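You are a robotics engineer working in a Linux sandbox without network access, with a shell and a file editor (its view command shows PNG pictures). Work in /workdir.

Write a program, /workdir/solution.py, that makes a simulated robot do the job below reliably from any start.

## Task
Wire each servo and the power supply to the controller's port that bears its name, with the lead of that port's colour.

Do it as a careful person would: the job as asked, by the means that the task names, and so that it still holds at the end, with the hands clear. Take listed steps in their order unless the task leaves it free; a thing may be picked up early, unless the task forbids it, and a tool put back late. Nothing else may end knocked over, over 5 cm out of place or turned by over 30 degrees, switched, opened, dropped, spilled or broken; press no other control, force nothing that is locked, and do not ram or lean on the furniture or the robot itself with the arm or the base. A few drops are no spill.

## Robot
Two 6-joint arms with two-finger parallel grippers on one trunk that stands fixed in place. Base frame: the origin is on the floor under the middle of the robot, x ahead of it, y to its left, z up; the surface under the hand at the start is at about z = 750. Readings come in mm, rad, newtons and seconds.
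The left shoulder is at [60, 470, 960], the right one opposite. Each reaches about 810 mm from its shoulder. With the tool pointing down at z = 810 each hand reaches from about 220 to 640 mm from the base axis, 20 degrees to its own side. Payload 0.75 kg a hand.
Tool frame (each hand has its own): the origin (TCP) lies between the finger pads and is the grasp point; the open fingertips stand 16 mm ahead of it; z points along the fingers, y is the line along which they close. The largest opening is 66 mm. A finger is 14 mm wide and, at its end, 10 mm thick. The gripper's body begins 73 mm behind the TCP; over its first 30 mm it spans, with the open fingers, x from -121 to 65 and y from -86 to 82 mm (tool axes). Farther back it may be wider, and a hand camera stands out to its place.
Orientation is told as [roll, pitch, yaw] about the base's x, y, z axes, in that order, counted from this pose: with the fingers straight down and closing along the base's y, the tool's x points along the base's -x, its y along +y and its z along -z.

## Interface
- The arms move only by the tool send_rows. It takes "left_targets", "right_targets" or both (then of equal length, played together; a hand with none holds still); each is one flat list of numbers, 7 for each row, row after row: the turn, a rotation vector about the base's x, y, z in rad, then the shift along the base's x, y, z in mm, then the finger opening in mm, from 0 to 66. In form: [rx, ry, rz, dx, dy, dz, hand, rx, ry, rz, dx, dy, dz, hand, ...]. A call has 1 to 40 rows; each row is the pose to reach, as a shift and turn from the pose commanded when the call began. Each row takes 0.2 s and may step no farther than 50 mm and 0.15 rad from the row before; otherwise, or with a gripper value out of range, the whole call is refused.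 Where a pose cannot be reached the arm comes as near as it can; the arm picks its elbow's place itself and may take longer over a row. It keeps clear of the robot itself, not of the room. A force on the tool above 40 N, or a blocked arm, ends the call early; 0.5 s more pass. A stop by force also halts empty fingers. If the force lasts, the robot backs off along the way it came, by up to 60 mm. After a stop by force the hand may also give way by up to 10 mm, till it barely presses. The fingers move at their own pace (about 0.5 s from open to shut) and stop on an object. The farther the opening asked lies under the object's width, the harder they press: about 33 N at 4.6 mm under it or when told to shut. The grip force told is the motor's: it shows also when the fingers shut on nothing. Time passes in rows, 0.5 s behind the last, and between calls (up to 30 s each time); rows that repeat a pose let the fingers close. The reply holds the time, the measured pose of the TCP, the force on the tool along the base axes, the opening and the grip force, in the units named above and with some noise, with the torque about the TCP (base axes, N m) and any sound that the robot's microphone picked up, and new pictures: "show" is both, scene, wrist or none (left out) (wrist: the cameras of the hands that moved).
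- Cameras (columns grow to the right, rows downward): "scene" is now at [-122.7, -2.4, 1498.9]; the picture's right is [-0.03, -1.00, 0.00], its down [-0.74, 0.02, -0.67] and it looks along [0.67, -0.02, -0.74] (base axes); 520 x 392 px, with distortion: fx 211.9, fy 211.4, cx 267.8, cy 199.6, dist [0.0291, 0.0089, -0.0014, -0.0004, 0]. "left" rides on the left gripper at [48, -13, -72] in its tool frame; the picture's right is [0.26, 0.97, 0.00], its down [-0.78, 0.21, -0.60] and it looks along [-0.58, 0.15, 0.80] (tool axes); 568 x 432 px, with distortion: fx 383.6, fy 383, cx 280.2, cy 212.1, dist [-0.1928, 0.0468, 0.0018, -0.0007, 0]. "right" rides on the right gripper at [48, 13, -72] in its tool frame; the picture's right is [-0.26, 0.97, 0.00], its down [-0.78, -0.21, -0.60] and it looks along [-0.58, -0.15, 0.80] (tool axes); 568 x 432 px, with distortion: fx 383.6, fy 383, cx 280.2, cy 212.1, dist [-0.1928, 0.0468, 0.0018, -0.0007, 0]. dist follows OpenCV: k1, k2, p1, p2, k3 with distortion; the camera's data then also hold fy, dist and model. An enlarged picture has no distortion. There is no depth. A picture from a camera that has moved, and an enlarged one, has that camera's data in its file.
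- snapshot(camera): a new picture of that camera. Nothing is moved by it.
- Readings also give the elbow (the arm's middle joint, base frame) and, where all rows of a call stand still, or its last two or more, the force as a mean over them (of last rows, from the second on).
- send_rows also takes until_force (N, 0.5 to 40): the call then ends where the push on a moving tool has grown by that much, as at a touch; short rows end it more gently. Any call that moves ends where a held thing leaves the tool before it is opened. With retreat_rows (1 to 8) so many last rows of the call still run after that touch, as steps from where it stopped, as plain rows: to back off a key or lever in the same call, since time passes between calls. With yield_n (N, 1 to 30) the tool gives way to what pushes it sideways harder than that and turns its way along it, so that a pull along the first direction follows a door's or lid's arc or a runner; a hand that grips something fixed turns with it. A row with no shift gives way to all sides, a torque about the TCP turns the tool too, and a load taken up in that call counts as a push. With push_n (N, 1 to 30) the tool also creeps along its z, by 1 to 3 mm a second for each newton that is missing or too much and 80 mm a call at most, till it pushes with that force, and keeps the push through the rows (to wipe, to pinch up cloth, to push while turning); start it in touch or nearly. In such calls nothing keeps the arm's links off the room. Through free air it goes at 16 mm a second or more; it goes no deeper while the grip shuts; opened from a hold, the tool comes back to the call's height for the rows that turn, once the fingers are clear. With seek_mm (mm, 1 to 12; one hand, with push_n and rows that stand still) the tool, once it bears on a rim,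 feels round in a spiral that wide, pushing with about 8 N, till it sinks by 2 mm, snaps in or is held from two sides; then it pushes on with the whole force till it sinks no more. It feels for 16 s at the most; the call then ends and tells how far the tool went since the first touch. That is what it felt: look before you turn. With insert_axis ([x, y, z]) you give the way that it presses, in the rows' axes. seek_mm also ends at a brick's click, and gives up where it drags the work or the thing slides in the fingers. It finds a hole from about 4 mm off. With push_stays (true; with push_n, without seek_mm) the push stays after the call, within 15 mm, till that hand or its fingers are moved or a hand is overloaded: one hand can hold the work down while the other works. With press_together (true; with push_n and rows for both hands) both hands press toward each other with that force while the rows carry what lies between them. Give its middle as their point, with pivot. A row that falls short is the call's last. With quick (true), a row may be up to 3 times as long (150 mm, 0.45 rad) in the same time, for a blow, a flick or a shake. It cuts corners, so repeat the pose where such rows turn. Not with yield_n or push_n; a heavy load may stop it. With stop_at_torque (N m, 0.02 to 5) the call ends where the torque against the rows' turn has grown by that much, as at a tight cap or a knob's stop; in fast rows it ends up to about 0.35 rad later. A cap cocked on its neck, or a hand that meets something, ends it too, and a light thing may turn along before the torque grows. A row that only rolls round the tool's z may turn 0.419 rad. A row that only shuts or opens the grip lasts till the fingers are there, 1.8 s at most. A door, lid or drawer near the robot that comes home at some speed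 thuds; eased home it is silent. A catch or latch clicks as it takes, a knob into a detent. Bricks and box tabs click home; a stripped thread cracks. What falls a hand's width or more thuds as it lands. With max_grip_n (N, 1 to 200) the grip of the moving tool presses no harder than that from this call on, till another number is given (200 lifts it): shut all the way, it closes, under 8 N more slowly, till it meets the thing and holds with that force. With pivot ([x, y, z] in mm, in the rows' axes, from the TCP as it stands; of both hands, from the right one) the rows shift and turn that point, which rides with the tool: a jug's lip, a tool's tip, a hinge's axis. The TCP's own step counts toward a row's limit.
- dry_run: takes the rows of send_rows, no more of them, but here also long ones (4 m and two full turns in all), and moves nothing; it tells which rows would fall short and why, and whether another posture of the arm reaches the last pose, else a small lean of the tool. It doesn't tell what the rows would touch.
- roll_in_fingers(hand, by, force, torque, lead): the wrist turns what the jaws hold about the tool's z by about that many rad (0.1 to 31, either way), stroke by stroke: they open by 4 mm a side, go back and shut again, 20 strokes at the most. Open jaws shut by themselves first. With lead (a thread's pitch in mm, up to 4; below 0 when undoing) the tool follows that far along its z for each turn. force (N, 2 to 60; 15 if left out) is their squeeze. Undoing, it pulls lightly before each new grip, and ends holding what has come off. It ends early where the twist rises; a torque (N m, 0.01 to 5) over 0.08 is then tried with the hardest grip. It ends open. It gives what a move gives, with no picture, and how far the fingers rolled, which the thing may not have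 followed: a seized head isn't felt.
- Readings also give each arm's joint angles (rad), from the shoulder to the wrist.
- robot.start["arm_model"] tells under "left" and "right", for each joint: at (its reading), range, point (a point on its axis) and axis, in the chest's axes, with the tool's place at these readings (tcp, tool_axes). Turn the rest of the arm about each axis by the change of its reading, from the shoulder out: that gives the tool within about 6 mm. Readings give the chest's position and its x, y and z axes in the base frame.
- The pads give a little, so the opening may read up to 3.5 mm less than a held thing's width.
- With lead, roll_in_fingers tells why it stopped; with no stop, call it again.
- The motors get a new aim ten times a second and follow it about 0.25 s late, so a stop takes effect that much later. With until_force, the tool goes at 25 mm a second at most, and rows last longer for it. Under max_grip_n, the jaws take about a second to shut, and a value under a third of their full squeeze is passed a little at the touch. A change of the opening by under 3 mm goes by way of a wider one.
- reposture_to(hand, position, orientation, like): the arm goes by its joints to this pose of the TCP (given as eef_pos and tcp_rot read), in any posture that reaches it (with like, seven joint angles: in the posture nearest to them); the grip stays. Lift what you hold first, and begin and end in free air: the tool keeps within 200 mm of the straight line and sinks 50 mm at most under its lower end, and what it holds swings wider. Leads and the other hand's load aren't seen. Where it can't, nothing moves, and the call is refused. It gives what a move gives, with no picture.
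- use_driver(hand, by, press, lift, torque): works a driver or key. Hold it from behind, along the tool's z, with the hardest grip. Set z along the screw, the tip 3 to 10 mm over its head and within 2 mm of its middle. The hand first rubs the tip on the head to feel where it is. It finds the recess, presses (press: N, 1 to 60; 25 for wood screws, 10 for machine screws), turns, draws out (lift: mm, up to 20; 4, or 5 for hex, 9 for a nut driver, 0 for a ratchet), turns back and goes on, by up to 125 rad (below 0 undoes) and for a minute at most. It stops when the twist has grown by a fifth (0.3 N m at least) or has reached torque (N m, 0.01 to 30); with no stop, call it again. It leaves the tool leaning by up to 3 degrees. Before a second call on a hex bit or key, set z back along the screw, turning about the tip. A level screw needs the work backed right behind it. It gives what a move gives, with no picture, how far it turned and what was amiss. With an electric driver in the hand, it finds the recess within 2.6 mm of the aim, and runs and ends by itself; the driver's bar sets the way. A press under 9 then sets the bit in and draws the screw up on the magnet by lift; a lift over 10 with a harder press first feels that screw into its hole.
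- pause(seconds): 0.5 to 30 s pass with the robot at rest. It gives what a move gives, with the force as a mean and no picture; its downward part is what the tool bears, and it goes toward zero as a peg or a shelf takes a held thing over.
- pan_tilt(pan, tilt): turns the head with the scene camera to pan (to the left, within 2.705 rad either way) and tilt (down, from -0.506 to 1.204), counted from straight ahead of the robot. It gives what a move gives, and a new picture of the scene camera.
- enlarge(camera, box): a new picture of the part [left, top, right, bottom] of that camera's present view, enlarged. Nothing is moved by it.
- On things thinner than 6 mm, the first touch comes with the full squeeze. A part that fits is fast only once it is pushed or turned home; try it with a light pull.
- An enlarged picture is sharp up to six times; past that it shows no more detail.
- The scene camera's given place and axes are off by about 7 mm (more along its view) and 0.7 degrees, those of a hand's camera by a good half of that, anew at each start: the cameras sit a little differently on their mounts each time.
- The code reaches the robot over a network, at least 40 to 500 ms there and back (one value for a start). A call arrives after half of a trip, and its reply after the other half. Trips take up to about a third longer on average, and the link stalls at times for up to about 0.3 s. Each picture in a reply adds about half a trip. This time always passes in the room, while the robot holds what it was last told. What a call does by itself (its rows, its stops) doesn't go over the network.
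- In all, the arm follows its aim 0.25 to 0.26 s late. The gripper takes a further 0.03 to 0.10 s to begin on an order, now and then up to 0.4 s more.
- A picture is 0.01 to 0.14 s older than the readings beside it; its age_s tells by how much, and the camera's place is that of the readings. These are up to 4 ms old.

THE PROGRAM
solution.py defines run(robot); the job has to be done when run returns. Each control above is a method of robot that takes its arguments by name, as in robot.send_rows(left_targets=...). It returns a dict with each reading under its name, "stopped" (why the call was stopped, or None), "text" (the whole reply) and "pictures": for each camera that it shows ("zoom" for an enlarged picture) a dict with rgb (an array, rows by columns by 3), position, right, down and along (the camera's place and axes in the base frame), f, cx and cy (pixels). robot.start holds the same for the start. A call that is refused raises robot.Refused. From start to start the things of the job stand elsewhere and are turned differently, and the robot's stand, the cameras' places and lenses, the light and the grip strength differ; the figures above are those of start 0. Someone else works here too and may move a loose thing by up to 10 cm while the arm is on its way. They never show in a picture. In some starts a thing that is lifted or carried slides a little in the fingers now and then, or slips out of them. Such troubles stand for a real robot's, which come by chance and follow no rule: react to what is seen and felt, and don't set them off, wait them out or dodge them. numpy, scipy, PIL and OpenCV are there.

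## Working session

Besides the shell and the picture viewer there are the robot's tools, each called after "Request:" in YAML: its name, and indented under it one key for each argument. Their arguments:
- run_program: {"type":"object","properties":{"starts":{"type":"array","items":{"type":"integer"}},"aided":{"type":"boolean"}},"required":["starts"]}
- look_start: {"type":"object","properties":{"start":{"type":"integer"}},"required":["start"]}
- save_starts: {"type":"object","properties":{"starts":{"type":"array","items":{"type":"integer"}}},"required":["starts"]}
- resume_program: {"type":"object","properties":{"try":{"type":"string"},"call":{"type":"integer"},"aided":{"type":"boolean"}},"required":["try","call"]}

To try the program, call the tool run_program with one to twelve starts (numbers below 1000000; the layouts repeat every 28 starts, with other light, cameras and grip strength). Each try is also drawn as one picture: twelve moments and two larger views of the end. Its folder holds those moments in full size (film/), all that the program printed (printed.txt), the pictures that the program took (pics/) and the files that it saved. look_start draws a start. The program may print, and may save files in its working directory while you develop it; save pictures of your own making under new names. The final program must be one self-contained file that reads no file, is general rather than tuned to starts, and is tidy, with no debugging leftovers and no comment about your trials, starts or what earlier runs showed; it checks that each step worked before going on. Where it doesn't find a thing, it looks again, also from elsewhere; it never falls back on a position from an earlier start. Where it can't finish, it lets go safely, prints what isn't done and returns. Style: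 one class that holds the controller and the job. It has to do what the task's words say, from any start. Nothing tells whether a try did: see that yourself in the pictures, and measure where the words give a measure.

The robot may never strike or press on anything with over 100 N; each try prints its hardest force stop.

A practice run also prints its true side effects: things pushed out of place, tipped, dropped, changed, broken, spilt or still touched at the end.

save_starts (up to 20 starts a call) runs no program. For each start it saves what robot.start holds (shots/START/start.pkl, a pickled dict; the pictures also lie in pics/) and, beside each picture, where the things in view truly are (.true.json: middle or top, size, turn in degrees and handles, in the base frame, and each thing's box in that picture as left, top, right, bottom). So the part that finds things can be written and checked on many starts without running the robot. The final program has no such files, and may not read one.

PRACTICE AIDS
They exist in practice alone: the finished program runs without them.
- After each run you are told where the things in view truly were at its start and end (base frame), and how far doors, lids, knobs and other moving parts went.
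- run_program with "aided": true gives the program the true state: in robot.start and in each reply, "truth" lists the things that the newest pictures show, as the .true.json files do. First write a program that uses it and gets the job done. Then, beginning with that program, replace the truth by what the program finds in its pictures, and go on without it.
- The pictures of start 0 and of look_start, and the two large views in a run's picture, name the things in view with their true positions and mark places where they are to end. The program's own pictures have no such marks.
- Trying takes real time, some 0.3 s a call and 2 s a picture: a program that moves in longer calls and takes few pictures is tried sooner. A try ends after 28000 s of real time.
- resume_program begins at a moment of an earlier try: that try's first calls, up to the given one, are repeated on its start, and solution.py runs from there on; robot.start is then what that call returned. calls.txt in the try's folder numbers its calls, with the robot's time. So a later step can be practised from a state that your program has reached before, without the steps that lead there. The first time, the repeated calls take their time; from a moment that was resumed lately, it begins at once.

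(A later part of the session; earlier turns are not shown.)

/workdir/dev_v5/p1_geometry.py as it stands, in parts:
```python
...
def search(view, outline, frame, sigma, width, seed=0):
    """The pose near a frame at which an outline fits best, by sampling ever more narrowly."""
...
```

```bash
cd /workdir/runs; python3 - <<'E'
import glob,re,itertools
tot=0;multi=[]
for d in sorted(glob.glob('02[18]_*/')):
    L=[l for l in open(d+'out.txt') if '  held [' in l]
    for k,g in itertools.groupby(L,key=lambda l:l[:l.find(']')+1]):
        g=list(g); tot+=1
        if len(g)>1: multi.append((d,k,[re.sub(r' +',' ',re.search(r'held (.*) at',x)[1]) for x in g]))
print(tot,len(multi))
for m in multi: print(m[0][:13],m[1],' | '.join(m[2]))
E
ls */calls.pkl | cut -c1-3 | uniq -c
```

```text
1107 202
021_start7000 [145] [ 0.2 0. 12.8] [-1. 18.4 -1.7] 26 0.51 | [ 0.7 0. 10.7] [-0.6 23.5 -0.1] 51 1.0
021_start7000 [199] [ 0.3 -0. 11. ] [-0.1 17.1 0.2] 32 0.63 | [ 0.3 -0. 11. ] [-0.1 17. 0.2] 32 0.63 | [ 0.3 -0. 11. ] [-0.2 17. 0. ] 33 0.66
021_start7000 [392] [-1.4 -0. 11.6] [-0.2 20.2 -0.1] 39 0.8 | [-1.4 -0. 11.6] [-0.3 20. -0.1] 39 0.8 | [-1.4 -0. 11.6] [-0.5 20. -0.1] 39 0.8
021_start7000 [445] [-1. 0. 13.1] [ 0.2 28.6 0.3] 35 0.74 | [-1.2 0. 12.8] [-0.1 30.9 0.2] 35 0.74 | [-1.2 0. 12.9] [-0.2 30.7 0.2] 34 0.74
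021_start7000 [543] [-1.1 0. 11.4] [ 0.5 32.6 1. ] 28 0.61 | [-1.1 0. 11.3] [ 0.6 32.9 1.2] 28 0.61 | [-2.9 0. 8.7] [103. 53.5 17.6] 57 0.81
021_start7000 [588] [ 0.9 0. 11.5] [ 0.1 18.2 0.1] 29 0.63 | [ 0.9 0. 11.5] [ 0.2 18.4 0.1] 28 0.61 | [ 0.4 0.2 12.4] [ 0.8 17.5 -0.2] 33 0.92
021_start7000 [617] [-1.4 0. 11.6] [-0.3 33.2 -0.1] 31 0.69 | [-1.3 0. 11.4] [-0.3 33.3 0. ] 31 0.69 | [-1.8 0.2 12.3] [-0.6 32.6 -0.4] 29 0.78
021_start7000 [621] [-1.2 0. 11. ] [-0.2 32.4 -0.2] 35 0.74 | [-0.7 0. 10.6] [ 0.7 34.3 0.8] 37 0.82
021_start7000 [687] [-1. 0. 11.1] [ 0. 14.8 -0. ] 40 0.78 | [-0.9 0. 11.1] [-0. 14.7 -0.1] 40 0.78 | [-1. 0. 11.2] [-0.1 14.5 -0.1] 40 0.78
021_start7001 [192] [ 1.9 0. 16.8] [ 0.4 20.6 -0.2] 22 0.58 | [ 1.5 0. 17.5] [ 1.4 20.8 -1.9] 30 0.79 | [ 1.3 0.1 18. ] [ 3.2 20.3 -1.7] 32 0.86
021_start7001 [460] [-0.3 -0. 10.2] [ 0.3 31.4 1. ] 34 0.69 | [-2.1 -0. 11.1] [ 0. 23.6 -2.2] 34 0.72 | [-1.8 -0.1 10.4] [ 1. 24.3 -2.2] 35 0.71
021_start7001 [663] [-0.9 0. 19.1] [-0.3 11.1 0.5] 24 0.65 | [-1.3 -0. 19. ] [-1.1 14. -0. ] 25 0.74 | [-1.9 -0.3 19.9] [-3.4 12.9 -0.1] 34 1.0
021_start7001 [667] [-1.4 -0. 19.2] [-0.5 13.6 -0. ] 25 0.74 | [-1.3 -0. 19. ] [-1.1 14.3 -0.2] 25 0.74 | [-1.9 -0.4 20.1] [-3. 12.8 -0.4] 34 1.0
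021_start7001 [672] [-1.5 -0. 19.4] [-0.4 13.4 0.3] 27 0.77 | [-1.5 -0. 19.2] [-0.9 14. 0.2] 28 0.8 | [-2.2 -0.4 20.5] [-2.6 12.2 0.2] 35 1.0
021_start7001 [675] [-1.6 -0. 19.6] [-0.3 12.9 0.3] 26 0.74 | [-1.4 -0. 19.1] [-1. 13.8 0.1] 25 0.74 | [-2.1 -0.4 20.4] [-2.7 12.1 -0. ] 34 1.0
021_start7001 [680] [-1.4 -0. 19.4] [-0.3 13.2 0.1] 25 0.71 | [-1.3 -0. 18.9] [-1. 14.3 -0.2] 24 0.71 | [-2.1 -0.4 20.4] [-2.6 12.6 -0.2] 33 0.97
021_start7001 [730] [ 0.6 0. 10.4] [-0.1 17.4 -0.1] 38 0.76 | [ 0.6 0. 10.4] [-0.1 17.4 -0.1] 38 0.75 | [ 0.3 0.1 10.9] [-0.1 16.6 -0.2] 36 0.82
021_start7001 [776] [-0.3 0. 10.2] [ 0.2 31.3 0.6] 27 0.59 | [-0.3 0. 10.1] [ 0.2 31.3 0.7] 26 0.58 | [-1.6 0.1 6. ] [104.1 54.7 18.5] 59 0.84
021_start7001 [818] [ 0.3 0. 10.8] [ 0.1 17.3 -0.1] 35 0.74 | [ 0.3 0. 10.8] [ 0.2 17.5 -0.1] 35 0.74 | [ 0.1 0.2 11.2] [ 0.2 17.1 -0. ] 36 0.9
021_start7005 [204] [ 0.4 0. 12.5] [ 0.2 16.5 0.2] 34 0.79 | [ 0.4 0. 12.6] [ 0.5 15.9 0.3] 35 0.85
021_start7005 [275] [-0.6 0. 12. ] [-0.1 31.3 0.1] 31 0.67 | [-0.5 0. 11.8] [ 0.1 31.6 0.2] 31 0.66 | [-0.7 0.1 12.2] [-0.3 31.1 0.3] 33 0.75
021_start7005 [334] [ 0.2 0. 12.2] [-0. 12.3 -0.3] 23 0.49 | [ 0.3 0. 12.1] [-0.1 12.3 -0.6] 23 0.49 | [ 0.6 0. 11.6] [-0.8 12.9 -1.3] 23 0.48
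021_start7005 [378] [-0.2 0. 10.2] [ 0.2 21.4 -0.2] 40 0.77 | [-0.2 0. 10.1] [ 0.3 21.5 -0.2] 40 0.77 | [-0.4 0.1 10.4] [ 0.4 21.3 -0. ] 39 0.76
021_start7005 [383] [-0.3 0. 9.9] [-0.1 21.9 -0.2] 31 0.61 | [-0.2 0. 9.7] [-0. 22.1 -0.1] 31 0.61 | [-0.4 0.1 10.2] [-0.2 21.5 -0. ] 31 0.63
021_start7005 [455] [ 0.3 -0. 11.7] [-0.1 24.5 0.3] 39 0.76 | [ 0.3 -0. 11.8] [-0.1 24.4 0.4] 40 0.77 | [ 0.3 -0. 11.7] [-0.6 24.4 0.2] 39 0.76
021_start7005 [461] [ 0.4 0. 11.3] [-0.1 23.8 0.1] 37 0.71 | [ 0.5 0. 11.2] [-0.3 23.8 0. ] 37 0.71 | [ 0.5 0. 11.3] [-0.7 23.8 0. ] 37 0.71
021_start7005 [505] [ 0.6 0. 11.8] [ 0.1 17. -0.4] 34 0.74 | [ 0.7 0. 11.7] [ 0.3 17.3 -0.4] 34 0.72 | [ 0.6 0.1 11.8] [ 0. 17. 0.] 36 0.64
021_start7005 [556] [0.6 0. 9.6] [ 0.1 32.4 0.1] 31 0.67 | [0.6 0. 9.6] [ 0.1 32.4 0.1] 31 0.67 | [-1. 0.1 6.3] [102.4 54.9 16.5] 58 0.83
021_start7005 [591] [ 0.2 0. 12.2] [ 0.1 17.7 0. ] 57 0.79 | [ 0.2 0. 12.2] [ 0.1 17.7 0. ] 57 0.79 | [ 0.1 0.1 12.4] [ 0.5 17.5 0.2] 56 0.78
021_start7005 [599] [ 0.3 0. 12.2] [ 0.1 17.4 -0.3] 38 0.7 | [ 0.3 0. 12.2] [ 0.2 17.4 -0.3] 38 0.7 | [ 0.2 0. 12.3] [ 0.1 17.2 -0.3] 39 0.71
021_start7008 [194] [ 0.8 0. 11.4] [ 0.1 17. -0.2] 37 0.79 | [ 0.9 0. 11.4] [ 0.2 17. -0.3] 37 0.79 | [ 1.1 0.2 10.9] [ 0.6 17.5 -0.3] 37 0.71
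021_start7008 [240] [1. 0. 9.] [-0.1 21.9 0.1] 38 0.76 | [1. 0. 9.] [-0.1 21.9 0.1] 38 0.76 | [1. 0. 9.1] [-0.2 21.7 0.2] 37 0.77
021_start7008 [402] [-1.3 0. 15.5] [-0.2 -2.8 -0. ] 17 0.0 | [-1.6 -0. 15.9] [-0.7 -0.4 1.3] 23 0.72 | [-1.9 -0.2 16.2] [-2.2 0.4 1.6] 27 0.87
021_start7008 [497] [ 0.8 0. 11.8] [ 0.1 21.8 0.2] 32 0.73 | [ 0.8 0. 11.8] [ 0.1 21.8 0.2] 31 0.72 | [ 0.7 0.1 12. ] [ 0.2 21.6 0.3] 31 0.79
021_start7010 [342] [-0.1 -0. 10.7] [-0.3 33.3 -0.5] 42 0.61 | [-1.5 0. 11.5] [ 0.4 27.9 1.6] 42 0.88
021_start7010 [429] [-0.6 -0. 11. ] [-0.1 24.6 0.2] 53 0.77 | [-0.6 -0. 11. ] [-0.2 24.6 0.2] 53 0.77 | [-0.8 -0.1 11.1] [-0.4 24.8 -0. ] 54 0.76
021_start7010 [437] [-0.5 -0. 10.9] [-0.1 22.3 -0.3] 49 0.69 | [-0.5 -0. 11. ] [-0.1 21.9 -0.3] 49 0.69 | [-0.5 -0.1 11. ] [-0.3 21.8 -0.5] 50 0.69
021_start7010 [468] [ 0.2 0. 11.9] [-0.1 21.9 -0.2] 45 0.63 | [ 0.2 0. 12. ] [-0.2 21.5 -0.2] 45 0.63 | [ 0.2 0. 12.1] [-0.2 21.4 -0.2] 44 0.63
021_start7010 [473] [ 0.3 0. 11.7] [-0.1 21.9 -0.1] 53 0.73 | [ 0.3 0. 11.7] [-0.1 21.6 -0.1] 51 0.71 | [ 0.2 0. 11.8] [-0. 21.5 0. ] 50 0.69
021_start7010 [476] [ 0.3 0. 11.6] [-0.1 22.1 -0.1] 49 0.67 | [ 0.3 0. 11.6] [-0.1 22. -0.1] 49 0.67 | [ 0.2 0.1 11.7] [ 0. 21.9 -0. ] 48 0.66
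021_start7010 [481] [ 0.2 0. 11.3] [-0.1 21.9 0.1] 50 0.64 | [ 0.3 0. 11.3] [-0.1 21.5 0.1] 51 0.65 | [ 0.2 0. 11.4] [-0.1 21.6 0.2] 51 0.65
021_start7010 [562] [-0.9 -0. 12.8] [ 0. 25.3 -0.4] 48 0.76 | [-0.8 -0. 12.8] [ 0.2 25. -0.5] 51 0.78 | [-1. -0.1 13. ] [-0.2 24.9 -0.7] 51 0.77
021_start7010 [636] [-0.5 -0. 12.2] [ 0. 31.7 -0.2] 48 0.68 | [-0.4 -0. 12.1] [ 0.1 31.4 -0.2] 48 0.7 | [-0.4 -0. 12.1] [-0.1 30.9 -0.2] 49 0.69
021_start7010 [641] [-0.5 -0. 12.4] [ 0. 31.1 -0.1] 56 0.78 | [-0.3 -0. 12.3] [-0.1 30.4 -0.2] 57 0.79 | [-0.3 -0. 12.3] [-0.2 30.4 -0.2] 56 0.79
021_start7010 [651] [-0.3 -0. 12.3] [ 0.1 30.1 0.1] 54 0.75 | [-0.3 -0. 12.3] [ 0.1 30.1 0.1] 54 0.75 | [-0.3 -0. 12.3] [ 0. 30.2 0.1] 54 0.75
021_start7012 [206] [-2. 0. 9.2] [ 0.1 12.9 -0.1] 26 0.55 | [-2. 0. 9.2] [ 0.1 12.9 -0.1] 26 0.55 | [-2. -0. 9.2] [ 0.2 12.9 -0.2] 26 0.55
021_start7012 [267] [-12.9 0. 12.3] [ 0. 27.5 -0.3] 18 0.0 | [-16.1 0. 9.2] [ 0.3 49.4 -0. ] 35 0.9
021_start7012 [271] [-12.3 0. 12.2] [ 0.6 51.7 0. ] 19 0.0 | [-11. -0. 12.9] [90. 51.5 -0.1] 24 0.48 | [-13.5 0.2 17.1] [-6. 41.8 -8.5] 36 0.8
021_start7012 [274] [-13.6 0. 17.3] [-0.1 41.7 -0.4] 17 0.0 | [-13.9 -0. 16.6] [89.9 51.6 -0. ] 30 0.67 | [-13.5 0.2 17.2] [-6.7 41.3 -9.2] 36 0.82
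021_start7012 [279] [-14.2 0. 16.8] [-0.1 40.5 -0.2] 18 0.0 | [-9.3 -0. 14.4] [-0.3 28.3 -0.5] 40 0.89
021_start7012 [313] [-2.9 0. 11.7] [-0.1 26.4 -0. ] 37 0.79 | [-2.9 -0. 11.7] [-0.1 26.3 0. ] 37 0.79 | [-3. -0. 11.9] [-0.2 26.2 0.1] 36 0.78
021_start7012 [589] [ 0.3 0. 11.2] [-0.1 20.8 -0. ] 33 0.69 | [ 0.4 0. 11.2] [-0.1 20.8 -0. ] 33 0.7 | [ 0.1 0.2 11.8] [-0. 20.2 0.2] 33 0.8
021_start7012 [668] [-6.9 -0. 16.4] [ 0.2 37.7 0.3] 21 0.54 | [-13.9 -0. 11.9] [ 0.1 51.4 0. ] 28 0.88
021_start7012 [673] [-11. -0. 14.1] [-0.2 49.3 0.1] 11 0.0 | [-6.8 0. 16.3] [-0.2 36.2 0.2] 38 0.97
021_start7012 [728] [ 0.4 -0. 11.7] [ 0. 17.1 -0.1] 41 0.79 | [ 0.4 -0. 11.7] [-0. 17. -0.1] 41 0.79 | [ 0.5 -0. 11.5] [ 0.1 17.2 -0.1] 41 0.79
021_start7012 [757] [-3.2 0. 15.5] [-0.2 29.1 -0.2] 34 0.76 | [-3.2 0. 15.5] [-0.1 29. -0.2] 33 0.75 | [-3.1 0.1 15.2] [-0.5 29.4 -0.3] 38 0.79
021_start7014 [240] [ 1.2 0. 10.7] [ 0.1 17.9 0.2] 33 0.65 | [ 1.2 0. 10.6] [ 0.2 17.9 0.4] 33 0.65 | [ 1. 0.1 10.9] [ 0.6 17.6 0.4] 34 0.72
021_start7014 [403] [ 1.6 -0. 12.6] [ 0.6 -10.6 -1. ] 49 0.77 | [ 1.7 -0. 12.4] [ 0.6 -10.1 -1.2] 51 0.8 | [ 1. -0.4 13.5] [ -0.8 -12.5 -0.4] 70 0.9
021_start7014 [491] [ 1.7 0. 10.3] [ 0.2 17. 0.4] 38 0.7 | [ 1.7 0. 10.3] [ 0.2 17. 0.5] 38 0.7 | [ 1.6 0.1 10.6] [ 0.2 16.7 0.5] 39 0.72
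021_start7014 [578] [ 0.6 0. 10.3] [ 0.1 17.6 -0.2] 33 0.72 | [ 0.6 0. 10.3] [ 0.1 17.5 -0.2] 33 0.72 | [ 0.7 0. 10.2] [-0. 17.7 -0.2] 33 0.69
021_start7014 [652] [-0.2 0. 10.3] [-0.1 15.9 -0.9] 40 0.8 | [-0.1 0. 9.9] [ 0.5 16.8 -0.8] 41 0.82
021_start7014 [713] [-1. 0. 10.8] [ 0.3 13. 0.1] 32 0.65 | [-0.9 0. 10.8] [ 0.5 12.4 0.3] 31 0.63 | [-1.2 0.2 11.2] [ 1.5 12.4 0.3] 35 0.71
021_start7014 [798] [ 0.4 -0. 11. ] [-0. 16.1 0.2] 36 0.75 | [ 0.4 -0. 11. ] [-0. 16. 0.3] 36 0.75 | [ 0.4 -0. 10.9] [ 0.1 16.2 0.3] 37 0.76
021_start7015 [211] [-0. -0. 13.6] [-0.3 16.9 -0.1] 35 0.8 | [ 0. -0. 13.6] [-0.4 16.8 -0.1] 35 0.8 | [ 0. -0. 13.5] [-0.7 16.9 -0.2] 35 0.78
021_start7015 [266] [-0.3 -0. 10.5] [-0. 31.6 0.3] 38 0.78 | [-1.8 0. 11.3] [ 0.8 26.6 2.4] 39 0.85
021_start7015 [278] [-0.4 0. 10.9] [-0.4 31.4 -0.5] 31 0.67 | [-0.3 0. 10.7] [-0.2 31.8 -0.4] 29 0.64 | [-0.3 0. 10.8] [-0.6 31.4 -0.5] 31 0.67
021_start7015 [578] [-0.1 -0. 10.8] [-0.1 24.7 0.4] 24 0.5 | [ 0. -0. 11.2] [-0.4 22.4 0.5] 27 0.54 | [ 0.1 -0.2 11.1] [-1.5 22.4 -0.5] 27 0.61
021_start7015 [662] [-0.4 -0. 13.1] [-0.6 22.9 0.5] 30 0.77 | [-0.4 -0. 13. ] [-1. 22.8 0.6] 29 0.78 | [-0.3 -0.1 12.9] [-2.3 22.8 0.5] 30 0.79
021_start7015 [688] [-1.4 0. 11.5] [ 0. 33.2 -0.1] 28 0.67 | [-1.4 0. 11.4] [ 0.1 33.3 -0.1] 28 0.67 | [-1.5 0.1 11.7] [ 0. 33.1 -0.1] 28 0.67
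021_start7015 [796] [ 0.2 -0. 11.6] [-0.1 17.6 0.3] 34 0.74 | [ 0.2 -0. 11.6] [-0.2 17.7 0.4] 34 0.74 | [ 0.4 -0.1 11.3] [-0.5 18. 0.3] 37 0.76
021_start7019 [177] [-0.7 -0. 13.5] [-0.2 12.6 0.6] 26 0.72 | [-1. -0. 12.5] [-0.1 18.6 0.7] 46 1.0
021_start7019 [181] [-1. -0. 12.6] [-0.2 18.5 0.3] 34 0.77 | [-1. -0. 12.6] [-0.2 18.4 0.3] 34 0.77 | [-1.2 -0.1 13.1] [-0.6 18. 0.5] 34 0.94
021_start7019 [189] [-0.9 -0. 12.4] [-0.3 18.1 -0. ] 31 0.69 | [-0.8 -0. 12.3] [-0.5 18.3 -0.1] 31 0.69 | [-1.4 -0.2 13. ] [-1.2 18.2 -0. ] 33 0.94
021_start7019 [195] [-1.1 -0. 12.6] [-0.1 17.7 0.3] 24 0.56 | [-1. -0. 12.4] [-0.3 17.8 0. ] 22 0.5 | [-1.4 -0.3 13.2] [-1.6 16.5 -0.6] 25 0.76
021_start7019 [247] [ 5.2 -0. 11.2] [-0.5 22.2 -0.2] 37 0.76 | [ 5.2 -0. 11.3] [-0.8 22.1 -0.3] 37 0.76 | [ 5.2 -0.1 11.3] [-1.2 22.1 -0.7] 39 0.76
021_start7019 [343] [ 0.7 0. 12.2] [ 0. 12.1 0.3] 32 0.6 | [ 0.8 0. 12.1] [ 0.1 12.3 0.5] 31 0.61 | [ 0.5 0.2 12.6] [ 0.5 11.6 0.6] 34 0.74
021_start7019 [443] [-0.5 0. 11.7] [-0.1 32.7 -0.2] 34 0.69 | [-0.4 0. 11.5] [ 0. 33. -0.2] 34 0.68 | [-0.6 0.1 11.9] [-0.1 32.5 -0. ] 31 0.69
021_start7019 [516] [-0.2 -0. 10.6] [-0.5 22.4 -0.4] 29 0.59 | [-0.2 -0. 10.6] [-0.6 22.3 -0.5] 28 0.57 | [-0.7 -0.3 11.6] [-1.3 21.2 -0.3] 35 0.8
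021_start7019 [527] [-0.2 -0. 10.6] [-0.1 22.7 0. ] 39 0.78 | [-0.1 -0. 10.5] [-0.2 22.8 -0.1] 39 0.78 | [-0.7 -0.2 11.3] [-0.5 22.4 0.1] 39 0.91
021_start7019 [532] [-0.2 -0. 10.8] [-0.2 21.9 -0.3] 32 0.67 | [-0.1 -0. 10.7] [-0.3 21.9 -0.4] 32 0.65 | [-0.8 -0.4 12. ] [-1.1 20.7 -0.2] 37 0.92
021_start7019 [581] [ 1.2 0. 11.5] [-0. 17.2 -0.2] 32 0.6 | [ 1.2 0. 11.4] [ 0.1 17.4 -0.2] 32 0.6 | [ 0.9 0.2 12.1] [ 0.7 16.7 -0.3] 38 0.73
021_start7019 [682] [ 0.2 -0. 12.1] [ 0.1 16.7 0.1] 40 0.75 | [ 0.2 -0. 12.2] [ 0.1 16.6 0.1] 40 0.75 | [ 0.2 -0. 12.1] [ 0.2 16.7 0.2] 40 0.75
021_start7021 [160] [ 1.2 0. 16.9] [ 0.5 9.4 -0.6] 39 0.7 | [ 2.1 0. 16.6] [ 1.2 4.8 -0.9] 36 0.64 | [ 1.5 0.3 16.1] [10.7 8.7 -1. ] 55 0.96
021_start7021 [227] [-0.9 -0. 12.7] [-0. 14.1 -0.1] 28 0.65 | [-0.6 0. 13.9] [-0.6 5.4 -0. ] 38 1.0
021_start7021 [411] [ 0.5 -0. 12.1] [-0.3 17.4 0. ] 34 0.69 | [ 0.7 -0. 12.7] [-0.4 13.6 0.1] 40 0.82
021_start7021 [424] [ 0.9 -0. 12.3] [-0.3 13. 0.4] 28 0.53 | [ 0.9 -0. 12.4] [-0.3 12.8 0.5] 27 0.51 | [ 0.9 -0.1 12.5] [-0.5 12.8 -0. ] 26 0.59
021_start7021 [461] [-4.1 0. 8.4] [-0. 30.5 -0.5] 16 0.0 | [-6.4 -0. 7.3] [90.4 49.8 -0.1] 35 0.49 | [-6.4 0. 7.3] [90.9 49.7 -0.2] 35 0.49
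021_start7021 [466] [-1.2 0. 11.6] [ 0.3 33.4 0.2] 29 0.62 | [-1. 0. 11.4] [ 0.6 33. 0.5] 27 0.57 | [-1.1 0.2 12.7] [ 1.5 29.4 0.6] 30 0.64
021_start7021 [469] [-1.3 0. 11.6] [ 0.2 33.4 0.2] 30 0.64 | [-0.7 0. 12.1] [ 0.6 29.6 0.6] 28 0.56 | [-0.9 0.1 12.3] [ 1. 29.4 0.6] 30 0.6
021_start7021 [474] [-1.3 0. 11.6] [ 0.1 33.5 0.4] 30 0.64 | [-1. 0. 11.8] [ 0.1 31.5 0.7] 27 0.55 | [-0.8 0. 12.1] [ 0.7 29.4 1. ] 27 0.55
021_start7021 [612] [ 0.8 0. 10.1] [-0.2 18. -0.1] 31 0.61 | [ 0.8 -0. 10.1] [-0.2 18.1 -0.1] 31 0.61 | [ 0.3 0.3 10.9] [ 0.3 17.4 -0.4] 33 0.65
021_start7021 [712] [ 1.1 0. 11.4] [-0.3 24.8 -0.4] 35 0.76 | [ 1.1 0. 11.6] [-0.2 24.2 -0.3] 37 0.8
021_start7021 [755] [ 1.1 0. 11.1] [ 0.1 17.7 -0.2] 39 0.75 | [ 1.1 0. 11.1] [ 0.1 17.6 -0.3] 39 0.75 | [ 1. 0. 11.2] [-0.1 17.4 -0.3] 39 0.75
021_start7023 [421] [ 0.9 -0. 10.8] [-0.2 18.2 0.6] 40 0.77 | [ 0.9 -0. 10.8] [-0.3 18.1 0.7] 40 0.77 | [ 0.8 -0.1 11. ] [-0.4 17.8 0.7] 40 0.78
021_start7023 [428] [ 0.9 -0. 10.8] [ 0.1 17.5 0.5] 35 0.67 | [ 0.9 -0. 10.8] [ 0.1 17.5 0.5] 35 0.67 | [ 0.7 -0.1 11. ] [ 0.2 17.2 0.7] 36 0.75
021_start7023 [471] [1.7 0. 9.7] [-0.1 17.3 -0.1] 35 0.67 | [1.7 0. 9.8] [-0.3 17.2 -0.1] 35 0.67 | [ 1.6 0.1 10.1] [-0.6 16.8 -0.3] 35 0.67
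021_start7023 [510] [ 0.6 0. 11. ] [-0.3 32. 0. ] 36 0.73 | [ 0.6 -0. 10.9] [-0.3 32. 0.1] 36 0.73 | [ 0.7 -0. 10.8] [-0.7 32. 0. ] 36 0.75
021_start7023 [517] [ 0.6 -0. 10.9] [-0.1 32. 0.2] 27 0.55 | [ 0.6 0. 10.9] [-0.2 32. 0.1] 27 0.55 | [ 0.8 -0.1 10.6] [-0.6 32.1 0.2] 27 0.55
021_start7023 [560] [ 0.8 -0. 9.3] [-0.6 16.9 0. ] 33 0.63 | [ 0.8 -0. 9.2] [-0.8 17. 0.1] 33 0.63 | [ 0.9 -0.1 9.1] [-1.6 17. 0. ] 34 0.65
021_start7023 [650] [ 0.6 0. 10.8] [ 0.1 17.3 -0.5] 40 0.78 | [ 0.6 0. 10.8] [ 0.2 17.1 -0.5] 40 0.78 | [ 0.5 0.1 11. ] [ 0. 16.9 -0.5] 37 0.77
021_start7025 [275] [-2. -0. 12.9] [-0.3 6. 0.2] 26 0.53 | [-2.6 -0. 12.3] [-0. 13.5 1.1] 48 1.0
021_start7025 [382] [-1.6 0. 12.5] [ 0.1 32.5 0.3] 31 0.66 | [-1.5 0. 12.4] [ 0.1 32.6 0.3] 31 0.66 | [-1.9 0.2 13.1] [ 0.2 32.1 0.2] 30 0.67
021_start7025 [438] [3.3 0. 8.8] [ 0.5 17.3 -0.1] 38 0.7 | [3.3 0. 8.8] [ 0.6 17.3 -0.2] 38 0.72 | [3.4 0.1 8.7] [ 0.8 17.6 0.1] 37 0.69
021_start7025 [485] [ 0.3 -0. 11.4] [-0.1 15.7 0.6] 37 0.73 | [ 0.3 -0. 11.4] [-0.3 15.6 0.6] 36 0.71 | [ 0.4 -0. 11.3] [-0.4 15.7 0.6] 36 0.71
021_start7025 [575] [-0.7 0. 11.5] [-0.1 15.1 0.6] 36 0.72 | [-0.7 -0. 11.5] [-0.1 14.9 0.7] 36 0.72 | [-0.5 -0.1 11.2] [-0.4 15.2 0.9] 36 0.72
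028_start7282 [145] [ 0.6 0. 13.6] [ 0.3 10.1 -0.5] 38 0.72 | [ 0. 0. 13.8] [ 1. 13.3 -0.8] 44 0.85
028_start7282 [199] [-0.5 -0. 11.6] [ 0.1 17.2 0.1] 28 0.56 | [-0.5 0. 11.5] [ 0.1 17.2 0. ] 28 0.56 | [-0.5 0. 11.5] [ 0.2 17.1 0.1] 28 0.56
028_start7282 [245] [ 1.3 -0. 10.3] [-0.2 17. 0.4] 34 0.65 | [ 1.3 -0. 10.3] [-0.3 17.1 0.4] 34 0.65 | [ 1.4 -0.1 10.1] [-0.3 17.2 0.4] 33 0.63
028_start7282 [419] [ 1.4 -0. 9.6] [-0.3 21. 0.1] 34 0.65 | [ 1.4 -0. 9.6] [-0.5 20.8 0. ] 34 0.65 | [ 1.7 -0.1 9.1] [-0.9 21.2 0.3] 36 0.69
028_start7282 [465] [-0.3 0. 13.1] [-0.4 17.7 0.5] 30 0.64 | [-0.3 -0. 13.1] [-0.6 17.5 0.5] 31 0.67 | [ 0.1 -0.2 12.5] [-2.1 17.8 0.6] 35 0.7
028_start7282 [552] [ 0.5 -0. 10.8] [-0.1 16.6 -0.1] 36 0.71 | [ 0.5 0. 10.9] [-0.1 16.2 -0.2] 37 0.73 | [ 0.5 0. 10.9] [-0.2 16.2 -0.2] 37 0.73
028_start7283 [81] [ 1.2 -0. 11.5] [ 0.2 -3.1 0.9] 53 0.71 | [ 1.4 -0. 11.3] [ 0.6 -3.5 0.9] 53 0.71 | [ 1.4 -0.1 11.2] [ 0.7 -3.1 0.8] 51 0.69
028_start7283 [119] [-1.6 0. 11.3] [-0.3 7.9 -0.2] 60 0.77 | [-1.2 0. 11. ] [ 0.5 7.3 -0.2] 53 0.95
028_start7283 [288] [ 0.2 0. 10. ] [ 0.2 17.2 -0.4] 36 0.77 | [ 0.2 0. 10.1] [ 0.4 16.1 -0.3] 37 0.77 | [0.4 0.1 9.8] [ 0.4 16.6 -0.2] 39 0.76
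028_start7283 [337] [-0.8 0. 12.5] [-0.1 27.9 -0.6] 36 0.75 | [-0.7 0. 12.4] [ 0.1 27.9 -0.6] 36 0.77 | [-0.2 -0. 13.5] [-1.5 21.4 -0.8] 37 0.77
028_start7283 [364] [-0.5 0. 12.1] [-0.4 31.1 -0.2] 31 0.67 | [-0.5 0. 11.7] [-0.2 32.1 -0.1] 30 0.62 | [-0.7 0.1 12.1] [-0.6 31.6 -0.1] 32 0.71
028_start7283 [418] [ 0.6 0. 10.3] [-0.1 16.8 -0.3] 27 0.53 | [ 0.6 0. 10.2] [-0.2 16.7 -0.4] 27 0.53 | [0.8 0.1 9.9] [-0.5 17.1 -0.8] 27 0.52
028_start7283 [447] [-1.3 -0. 12.7] [ 0.1 32.7 0.1] 34 0.58 | [-1.3 -0. 12.7] [ 0. 32.6 0.1] 34 0.58 | [-1.3 -0. 12.7] [-0.1 32.6 0.1] 32 0.73
028_start7283 [452] [-1.2 0. 12.4] [ 0.2 32.6 0.3] 40 0.7 | [-1.2 0. 12.4] [ 0.3 32.6 0.3] 41 0.71 | [-1.3 0.1 12.6] [ 0.5 32.5 0.5] 39 0.68
028_start7283 [455] [-1.3 0. 12.4] [ 0.2 32.6 0.2] 37 0.64 | [-1.2 0. 12.4] [ 0.3 32.6 0.3] 37 0.64 | [-1.3 0.1 12.6] [ 0.5 32.4 0.4] 37 0.66
028_start7283 [460] [-1.2 0. 12.3] [ 0.2 31.2 0.5] 32 0.52 | [-1.2 0. 12.3] [ 0.2 31. 0.6] 32 0.52 | [-1.3 0. 12.4] [ 0.3 30.9 0.7] 32 0.52
028_start7283 [488] [-1.1 0. 11.8] [-0.2 31.1 0.4] 42 0.55 | [-0.8 0. 11.5] [ 0.2 30.8 0.6] 37 0.73 | [-1.1 0.1 12. ] [-0.3 30.7 0.6] 41 0.55
028_start7283 [535] [ 2.4 -0. 8.5] [-0.2 23.1 -0.2] 41 0.77 | [2.4 0. 8.5] [-0.3 23. -0.3] 41 0.77 | [2.4 0. 8.4] [-0.7 23.1 -0.4] 41 0.77
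028_start7283 [540] [2.4 0. 8.4] [-0.2 22.5 -0.3] 28 0.53 | [2.5 0. 8.3] [-0.3 22.5 -0.4] 29 0.55 | [2.8 0.1 7.7] [-0.8 23.2 -0.9] 28 0.53
028_start7283 [573] [-1. -0. 11.8] [ 0.2 21.7 0.2] 59 0.8 | [-0.9 0. 11.8] [ 0.2 21. 0.2] 59 0.8 | [-0.9 0. 11.8] [ 0.3 21.1 0.2] 59 0.8
028_start7283 [577] [-0.9 -0. 12.2] [ 0. 21.3 0.5] 55 0.75 | [-0.9 -0. 12.2] [-0. 21.4 0.5] 55 0.75 | [-0.9 0.1 12.4] [ 0.1 20.5 1.1] 52 0.73
028_start7283 [585] [-1.1 0. 11.9] [-0.2 21.9 0.3] 58 0.76 | [-1.1 0. 11.9] [-0.3 22. 0.3] 58 0.76 | [-1.2 0. 11.9] [-0.1 22.1 0.4] 49 0.98
028_start7283 [591] [-1.2 0. 11.9] [-0. 21.5 0.2] 35 0.46 | [-1.2 0. 12. ] [-0. 21.4 0.2] 35 0.46 | [-1.3 0.1 12.2] [ 0.2 21. 0.5] 36 0.49
028_start7283 [638] [-7.2 0. 15.1] [ 0.1 31.1 1.1] 46 0.73 | [-7.1 0. 15.1] [ 0. 31. 1.1] 47 0.76 | [-7.5 0.1 15.7] [ 0.1 30.6 0.9] 48 0.76
028_start7283 [687] [ 0.4 -0. 10.4] [-0.2 17.5 -0. ] 36 0.64 | [ 0.4 0. 10.5] [-0.4 17.4 -0. ] 36 0.64 | [ 0.3 0. 10.6] [-0.7 17.2 -0.1] 36 0.64
028_start7284 [273] [-1.7 0. 11.9] [ 0. 32.5 0.7] 30 0.67 | [-1.7 0. 11.9] [-0. 32.6 0.8] 30 0.67 | [-2.1 0.2 12.5] [-0.2 32.1 0.7] 29 0.72
028_start7284 [371] [-0. 0. 10.7] [-0.1 17. -0. ] 28 0.64 | [ 0. 0. 10.7] [-0.1 17. 0. ] 28 0.64 | [-0.4 0.2 11.3] [ 0.3 16.4 -0.2] 28 0.85
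028_start7284 [396] [-0.3 0. 11.9] [-0.4 32.3 -0.4] 31 0.69 | [-0.3 0. 11.8] [-0.3 32.5 -0.4] 30 0.64 | [-0.7 0.2 12.6] [-0.8 31.6 -0.4] 31 0.82
028_start7284 [503] [-1.9 0. 12.8] [-0.2 17.8 0.1] 30 0.71 | [-1.9 0. 12.7] [-0.2 18. 0.1] 30 0.71 | [-2.2 0.1 13.1] [-0.4 17.9 -0. ] 30 0.79
028_start7284 [535] [-0.2 0. 10.7] [-0.2 32.2 -0. ] 26 0.55 | [-0.1 -0. 10.6] [ 0. 32.5 0.2] 26 0.55 | [-10.1 0. 3.2] [ 0. 48.9 0.5] 36 0.52
028_start7284 [547] [-0.1 0. 10.7] [ 0.1 32.2 0.1] 31 0.65 | [-0.1 0. 10.7] [ 0.1 32.1 0.1] 31 0.65 | [-0.2 0. 10.8] [ 0.1 32.1 0.1] 31 0.65
028_start7284 [589] [-0.6 0. 10.5] [-0. 17.5 -0.4] 33 0.66 | [ 4.1 0. 15.7] [-1.9 53.8 -1.4] 38 0.59 | [-0.8 0.1 10.8] [-0.2 17.1 -0.5] 33 0.66
028_start7286 [200] [-0.3 -0. 11.7] [-0. 17.5 -0.2] 39 0.62 | [-0.3 -0. 11.7] [ 0. 17.4 -0.2] 38 0.6 | [-0.3 -0. 11.7] [-0.2 17.4 -0.3] 38 0.6
028_start7286 [271] [-0.2 0. 13.1] [-0.1 33. -0.6] 29 0.63 | [-0.2 0. 13. ] [ 0. 33.1 -0.6] 30 0.64 | [-0.4 0.1 13.4] [-0. 32.8 -0.8] 30 0.71
028_start7286 [310] [0.2 0. 9.8] [-0.2 25.3 -0.7] 42 0.55 | [0.2 0. 9.7] [-0.1 25.3 -0.7] 42 0.55 | [ 0.2 -0. 9.7] [-0.1 25.3 -0.7] 43 0.57
028_start7286 [314] [ 0.1 -0. 9.8] [ 0. 25.8 -0.8] 46 0.61 | [ 0.2 -0. 9.8] [ 0.1 25.9 -0.8] 46 0.61 | [ 0.1 -0.1 9.9] [-0.2 25.5 -1.5] 40 0.56
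028_start7286 [319] [ 0.2 -0. 9.5] [ 0.3 26.1 -0.2] 51 0.67 | [ 0.1 -0. 9.5] [ 0.2 26.5 -0.2] 53 0.69 | [ 0.2 -0. 9.5] [ 0.4 26.2 -0.2] 51 0.67
028_start7286 [322] [ 0.3 -0. 9.4] [ 0.3 26.1 -0. ] 41 0.53 | [0.3 0. 9.3] [ 0.2 26.4 -0. ] 39 0.51 | [0.2 0. 9.3] [ 0.4 26.5 -0. ] 40 0.52
028_start7286 [327] [ 0.3 -0. 9.5] [ 0.2 25.6 0.2] 31 0.41 | [ 0.3 -0. 9.3] [ 0.2 25.7 0.1] 31 0.41 | [ 0.3 -0. 9.4] [ 0.2 25.6 0. ] 30 0.39
028_start7286 [361] [ 0.5 -0. 10.7] [-0.1 19.4 0.4] 28 0.58 | [ 0.6 0. 11.3] [ 0.2 16.1 0.4] 33 0.67 | [ 0.5 0.1 11.5] [ 0.1 16. 0.5] 30 0.65
028_start7286 [376] [ 1. -0. 12.2] [-0.3 15.1 0.2] 30 0.67 | [ 1. -0. 12.2] [-0.6 14.9 0.1] 30 0.67 | [ 1.1 -0.1 12.1] [-1. 15. 0.] 30 0.64
028_start7286 [401] [-0.3 0. 12.3] [ 0. 27.2 -0. ] 32 0.7 | [-0.3 0. 12.2] [-0.1 27.7 -0. ] 32 0.7 | [-0.4 0.1 12.5] [-0.2 27. -0.1] 32 0.76
028_start7286 [419] [-0.1 -0. 11.8] [ 0.1 27.3 0.6] 28 0.61 | [-0.1 -0. 11.8] [ 0.1 27.2 0.6] 29 0.63 | [-0. -0. 11.7] [ 0.1 27.3 0.7] 28 0.6
028_start7286 [462] [-0.1 -0. 12.9] [ 0. 11.6 0.3] 30 0.61 | [-0.1 -0. 12.8] [ 0.1 11.6 0.3] 31 0.63 | [-0.1 -0. 12.7] [ 0.3 11.8 0.4] 31 0.62
028_start7286 [555] [ 0.3 -0. 11.5] [-0.4 16.6 -0.1] 37 0.76 | [ 0.4 -0. 11.4] [-0.5 16.6 -0.1] 36 0.75 | [ 0.4 -0.1 11.4] [-0.9 16.6 -0.5] 38 0.76
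028_start7287 [151] [ 1.8 0. 16.7] [ 0.2 22.9 0.4] 19 0.0 | [ 2.8 0. 16.1] [ 0.4 20.1 -0.3] 21 0.49 | [ 1.6 0.5 17.1] [ 5.9 22.6 0.2] 49 0.96
028_start7287 [193] [ 0.5 0. 11.1] [-0. 17. 0.] 39 0.8 | [ 0.4 0. 11.2] [ 0. 17. 0.] 39 0.81
028_start7287 [208] [ 0.2 -0. 11.2] [-0.1 17.3 0.3] 33 0.69 | [ 0.2 -0. 11.3] [ 0. 17.2 0.4] 33 0.7 | [ 0.2 -0.1 11.2] [-0.3 17. -0.3] 34 0.76
028_start7287 [434] [-1.6 0. 12.4] [ 0.1 27.1 0.5] 30 0.64 | [-1.6 0. 12.4] [ 0.1 27.1 0.5] 31 0.66 | [-5. -0. 10.5] [99.7 51.6 14.7] 58 0.94
028_start7287 [478] [ 0.8 0. 10.3] [-0.1 17.9 0.1] 34 0.71 | [ 0.8 0. 10.1] [-0. 18.2 0.3] 34 0.71 | [ 0. 0.1 11.2] [-0.8 18. -1.3] 35 0.74
028_start7291 [155] [ 1.9 0. 16.2] [ 0.5 19.3 0.2] 21 0.55 | [ 2.2 0. 15.5] [ 0.8 20.4 -0.1] 25 0.61 | [ 1.9 0.2 16. ] [ 6. 20.2 0.6] 37 1.0
028_start7291 [389] [-0.5 0. 11.2] [-0.1 32.2 -0.3] 28 0.56 | [-0.1 0. 10.5] [ 0.7 32.6 0.8] 31 0.63 | [-0.4 0.2 11.1] [ 0.7 32.2 0.9] 30 0.68
028_start7291 [476] [ 0.9 0. 10.9] [ 0.1 18.1 0.1] 36 0.72 | [ 1. 0. 10.9] [ 0.2 18.2 0.2] 36 0.72 | [ 0.8 0.1 11.2] [ 0.2 17.8 0.3] 34 0.74
028_start7291 [489] [ 1.2 0. 10.3] [ 0.3 17.9 0.2] 31 0.61 | [ 1.3 0. 10.3] [ 0.4 17.8 0.2] 31 0.61 | [ 1.1 0.1 10.6] [ 0.5 17.5 0.3] 32 0.68
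028_start7291 [580] [-0.3 0. 12.9] [ 0.1 13.1 -0.1] 33 0.79 | [-0.4 0. 12.9] [ 0.1 13. -0.1] 33 0.79 | [-0.6 0.2 13.4] [ 0.5 12.4 -0.2] 28 0.88
028_start7293 [319] [ 1.7 -0. 11.4] [-0.6 14.4 -0.3] 37 0.69 | [ 2.7 0. 11. ] [-0.1 9.6 0.8] 49 0.91
028_start7293 [371] [-0.1 0. 10.9] [ 0.1 17.5 0.1] 33 0.65 | [-0.1 0. 10.9] [ 0.2 17.4 0.1] 33 0.65 | [ 0. 0.1 10.6] [ 0.1 17.8 0.2] 32 0.63
028_start7293 [402] [ 1.7 -0. 11. ] [ 0.1 20.6 -0.6] 37 0.77 | [ 1.7 0. 11.1] [ 0.1 20.3 -0.7] 38 0.79 | [ 1.1 0.3 11.7] [ 0.4 20.6 -0.7] 31 0.97
028_start7293 [417] [ 1.6 0. 10.8] [ 0.1 20.7 -0.2] 34 0.74 | [ 1.5 0. 10.8] [ 0.1 20.7 -0.4] 33 0.72 | [ 1.1 0.2 11.5] [ 0.5 20. -0.3] 33 0.97
028_start7293 [545] [ 1.8 0. 11.3] [-0.1 15.3 -0.3] 32 0.63 | [ 1.8 0. 11.2] [-0.1 15.5 -0.2] 33 0.62 | [ 1.2 0.3 12.1] [ 0.2 15.2 -0.4] 30 0.88
028_start7296 [159] [ 0.7 0. 17.2] [ 0.1 23. 0.6] 23 0.48 | [ 1.9 0. 16.6] [ 0.3 20.4 0.1] 26 0.52 | [ 1.5 0.4 17.2] [ 4.9 20.9 -0.3] 45 0.85
028_start7296 [302] [-1.1 0. 11.1] [-0. 33.3 0.2] 31 0.66 | [-1. 0. 10.9] [ 0.1 33.4 0.4] 30 0.64 | [-1.5 0.2 11.8] [ 0.2 32.9 0.1] 34 0.74
028_start7296 [307] [-1.2 0. 11.5] [-0.8 33.1 -1.2] 26 0.54 | [-1.2 0. 11.5] [-0.9 33.1 -1.2] 26 0.54 | [-1.8 0.3 12.7] [-1.2 32.1 -1.6] 26 0.67
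028_start7296 [311] [-1. 0. 11.] [-0.3 32.8 -0.3] 33 0.69 | [-0.5 0. 11.1] [ 0.1 30.4 0.3] 34 0.68 | [-1.6 0.4 12.2] [-0.4 31.9 -0.4] 33 0.79
028_start7296 [314] [-0.9 0. 10.9] [-0.2 32.6 0.1] 28 0.58 | [-0.8 0. 10.8] [-0.2 32.8 0.3] 28 0.58 | [-1.8 0.5 12.6] [-0.5 31.6 -0.3] 29 0.78
028_start7296 [320] [-0.3 0. 11.9] [-0.7 31.9 -0.8] 18 0.0 | [-0.3 0. 10.5] [-0.3 36.5 0.2] 22 0.47 | [-1.4 0.6 12.7] [-0.7 34.8 -0.1] 24 0.69
028_start7296 [323] [-0.3 0. 11.9] [-0.7 31.9 -0.6] 20 0.0 | [-0.6 0. 11.1] [-1. 35.8 -0.6] 23 0.49 | [-1.5 0.4 12.8] [-1.6 34.5 -1. ] 24 0.75
028_start7296 [328] [-0.5 0. 11.5] [-0.7 33.9 -0.7] 38 0.78 | [-0.1 0. 11.2] [-0.1 33. 0. ] 37 0.76 | [-1.5 0.5 12.8] [-1. 34.5 -0.6] 25 0.76
028_start7296 [331] [-0.7 0. 11.9] [-0.9 33.8 -1.2] 26 0.53 | [ 0.1 0. 10.8] [ 0.4 33.4 0.8] 27 0.54 | [-1.5 0.6 12.8] [-0.5 34.3 0.1] 26 0.72
028_start7296 [336] [-1.1 0. 11.9] [-0.8 33.6 -1. ] 23 0.48 | [-0.4 0. 10.7] [ 0.2 34.3 0.9] 23 0.48 | [-1.4 0.5 12.8] [-0.2 32.6 0.7] 29 0.67
028_start7296 [382] [ 1.1 0. 10.3] [-0.1 17.8 0. ] 30 0.58 | [ 1.1 0. 10.3] [ 0. 17.9 0.1] 30 0.58 | [ 1. 0.1 10.5] [-0.1 17.7 0. ] 31 0.6
028_start7296 [470] [-0.3 0. 12.5] [ 0. 17.8 0.2] 32 0.65 | [-0.3 0. 12.4] [ 0.1 17.4 0.2] 33 0.66 | [-0.4 0.1 12.6] [ 0.1 17.5 0.2] 32 0.68
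028_start7296 [561] [ 1.3 0. 11. ] [-0. 16.5 -0.2] 41 0.79 | [ 1.4 0. 11. ] [-0. 16.3 -0.2] 42 0.81
028_start7298 [370] [ 0.6 -0. 10.9] [-0.1 17.9 0.2] 30 0.59 | [ 0.6 -0. 10.8] [-0.2 17.9 0.2] 30 0.59 | [ 0.5 -0.1 11. ] [-0.7 17.6 -0.2] 31 0.69
028_start7298 [419] [ 2.9 -0. 8.6] [ 0. 18.3 -0. ] 34 0.63 | [ 2.9 -0. 8.6] [ 0.1 18.3 -0. ] 34 0.63 | [ 3. -0. 8.5] [ 0.3 18.5 -0. ] 34 0.63
028_start7300 [216] [ 0.1 0. 12.1] [ 0.3 14.8 -0.3] 35 0.71 | [ 0.1 0. 12.1] [ 0.4 14.7 -0.3] 35 0.73 | [ 0.3 0.2 11.7] [ 0.7 15.1 -0.3] 36 0.71
028_start7300 [296] [-0.4 0. 10.9] [-0.1 31.4 -0.3] 31 0.69 | [-0.2 0. 10.7] [-0. 31.6 -0. ] 30 0.67 | [-0.6 0.2 11.3] [-0.1 31. -0.1] 30 0.77
028_start7300 [353] [ 1.5 0. 11. ] [ 0. 16. -0.3] 32 0.67 | [ 1.6 0. 10.9] [-0.1 16.1 -0.4] 31 0.65 | [ 1.6 0.1 10.7] [-0.2 16.5 -0.2] 32 0.6
028_start7300 [403] [ 0.9 0. 10.9] [ 0.1 16.2 -0.2] 30 0.57 | [ 1. 0. 10.8] [ 0.3 16.4 -0.1] 30 0.57 | [ 0.7 0.2 11.3] [ 0.9 15.8 -0.1] 33 0.62
028_start7300 [496] [1.5 0. 9.8] [-0.1 17.1 -0.4] 29 0.56 | [1.6 0. 9.7] [-0. 17.3 -0.3] 29 0.56 | [ 1.3 0.2 10.4] [ 0.2 16.6 -0.4] 33 0.67
028_start7300 [595] [ 0.6 -0. 11. ] [-0.2 16.4 -0.1] 35 0.76 | [ 0.6 -0. 11.1] [-0.3 16.3 -0.2] 35 0.76 | [ 0.6 -0. 11. ] [-0.4 16.3 -0.3] 35 0.74
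028_start7304 [139] [-1.5 -0. 14.6] [ 0.3 17.5 -0.8] 38 0.75 | [-2.3 0. 15. ] [ 1.1 21. 0.4] 45 0.92
028_start7304 [176] [-0.6 -0. 12. ] [ 0.2 18. -0.4] 15 0.0 | [ 2.7 -0. 12.2] [90.4 3.8 -2.9] 35 0.45 | [-1.9 -0.1 15.1] [-3.2 10.4 -5. ] 36 0.73
028_start7304 [181] [-2.7 0. 16.4] [-0.1 9. -1.6] 23 0.64 | [ 2.7 -0. 12.3] [90.6 2.9 -2.7] 38 0.49 | [-1.8 -0.1 15.2] [-4. 9.1 -4.5] 36 0.77
028_start7304 [184] [-1.9 0. 15.5] [ 0.1 9.3 -0.4] 14 0.0 | [-0.2 0. 15.4] [ 0.6 -3.9 -1.5] 33 1.0
028_start7304 [280] [-0.4 0. 12. ] [-0.3 32.2 -0.7] 38 0.78 | [-0.3 -0. 13.3] [-0.2 27.5 0.4] 38 0.73 | [ 0. -0.1 12.9] [-1.6 27.3 -1. ] 40 0.83
028_start7304 [362] [-0.2 -0. 11.8] [-0.3 22.7 0.1] 22 0.43 | [-0.2 -0. 11.9] [-0.3 22.5 0.2] 22 0.43 | [-0.4 -0.1 12.2] [-0.7 22.2 0.5] 23 0.46
028_start7304 [406] [-0.4 0. 11.4] [ 0. 24.4 0.4] 32 0.7 | [-0.3 0. 11.3] [ 0.1 24.4 0.5] 32 0.7 | [-0.4 0. 11.4] [ 0. 24.3 0.5] 32 0.71
028_start7304 [471] [ 0.3 -0. 14.2] [ 0.1 26.5 0.9] 19 0.0 | [4.1 0. 8.7] [ 0.1 28.1 -0.7] 53 1.0
028_start7304 [488] [4.1 0. 9. ] [ 0.2 26.5 -0.1] 39 0.7 | [4.1 0. 9.1] [ 0.4 26.1 0.1] 40 0.73 | [4.7 0.2 8.1] [-0.4 26.4 -0.7] 42 0.74
028_start7304 [582] [-0.3 -0. 11.7] [ 0.1 31.9 0.5] 32 0.67 | [-0.2 -0. 11.6] [ 0.2 31.7 0.5] 33 0.67 | [-0.2 -0.1 11.5] [ 0.2 32.1 0.5] 33 0.67
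028_start7304 [626] [ 0.7 -0. 11.1] [-0.2 18.4 0.2] 40 0.77 | [ 0.7 -0. 11.1] [-0.3 18.3 0.2] 39 0.76 | [ 0.9 -0.1 10.7] [ 0.1 18.9 0.3] 40 0.77
028_start7306 [339] [-0.6 0. 12.3] [-0.4 32.7 -0.3] 30 0.68 | [-0.6 0. 12.2] [-0.3 33. -0.3] 29 0.66 | [-0.9 0.2 13. ] [-0.5 32.3 -0.4] 29 0.83
028_start7306 [396] [ 0.1 -0. 11.2] [-0.2 22.7 -0.2] 26 0.54 | [ 0.2 -0. 11.2] [-0.3 22.4 -0.2] 27 0.56 | [ 0.2 -0. 11.3] [-0.6 22.3 -0.3] 27 0.59
028_start7306 [448] [0.8 0. 9.1] [-0.2 18.4 -0. ] 28 0.55 | [0.8 0. 9. ] [-0.2 18.5 0.1] 28 0.55 | [0.7 0.1 9.2] [-0.5 18.3 0. ] 27 0.53
028_start7306 [499] [-1.2 0. 14. ] [-0.2 27.1 0.1] 28 0.67 | [-1.2 0. 14. ] [-0.4 27.1 0.1] 29 0.71 | [-1.3 0. 14.2] [-0.7 26.9 0. ] 29 0.74
028_start7306 [548] [-0.1 0. 12.1] [-0.2 17.1 -0.2] 32 0.74 | [-0.1 -0. 12. ] [-0.2 17.3 -0.2] 32 0.74 | [-0.5 0.2 12.8] [ 0.2 16.4 -0.6] 27 0.9
      1 011
     12 018
     12 021
      8 022
      8 023
      8 024
      6 025
      3 026
      3 027
     12 028
```

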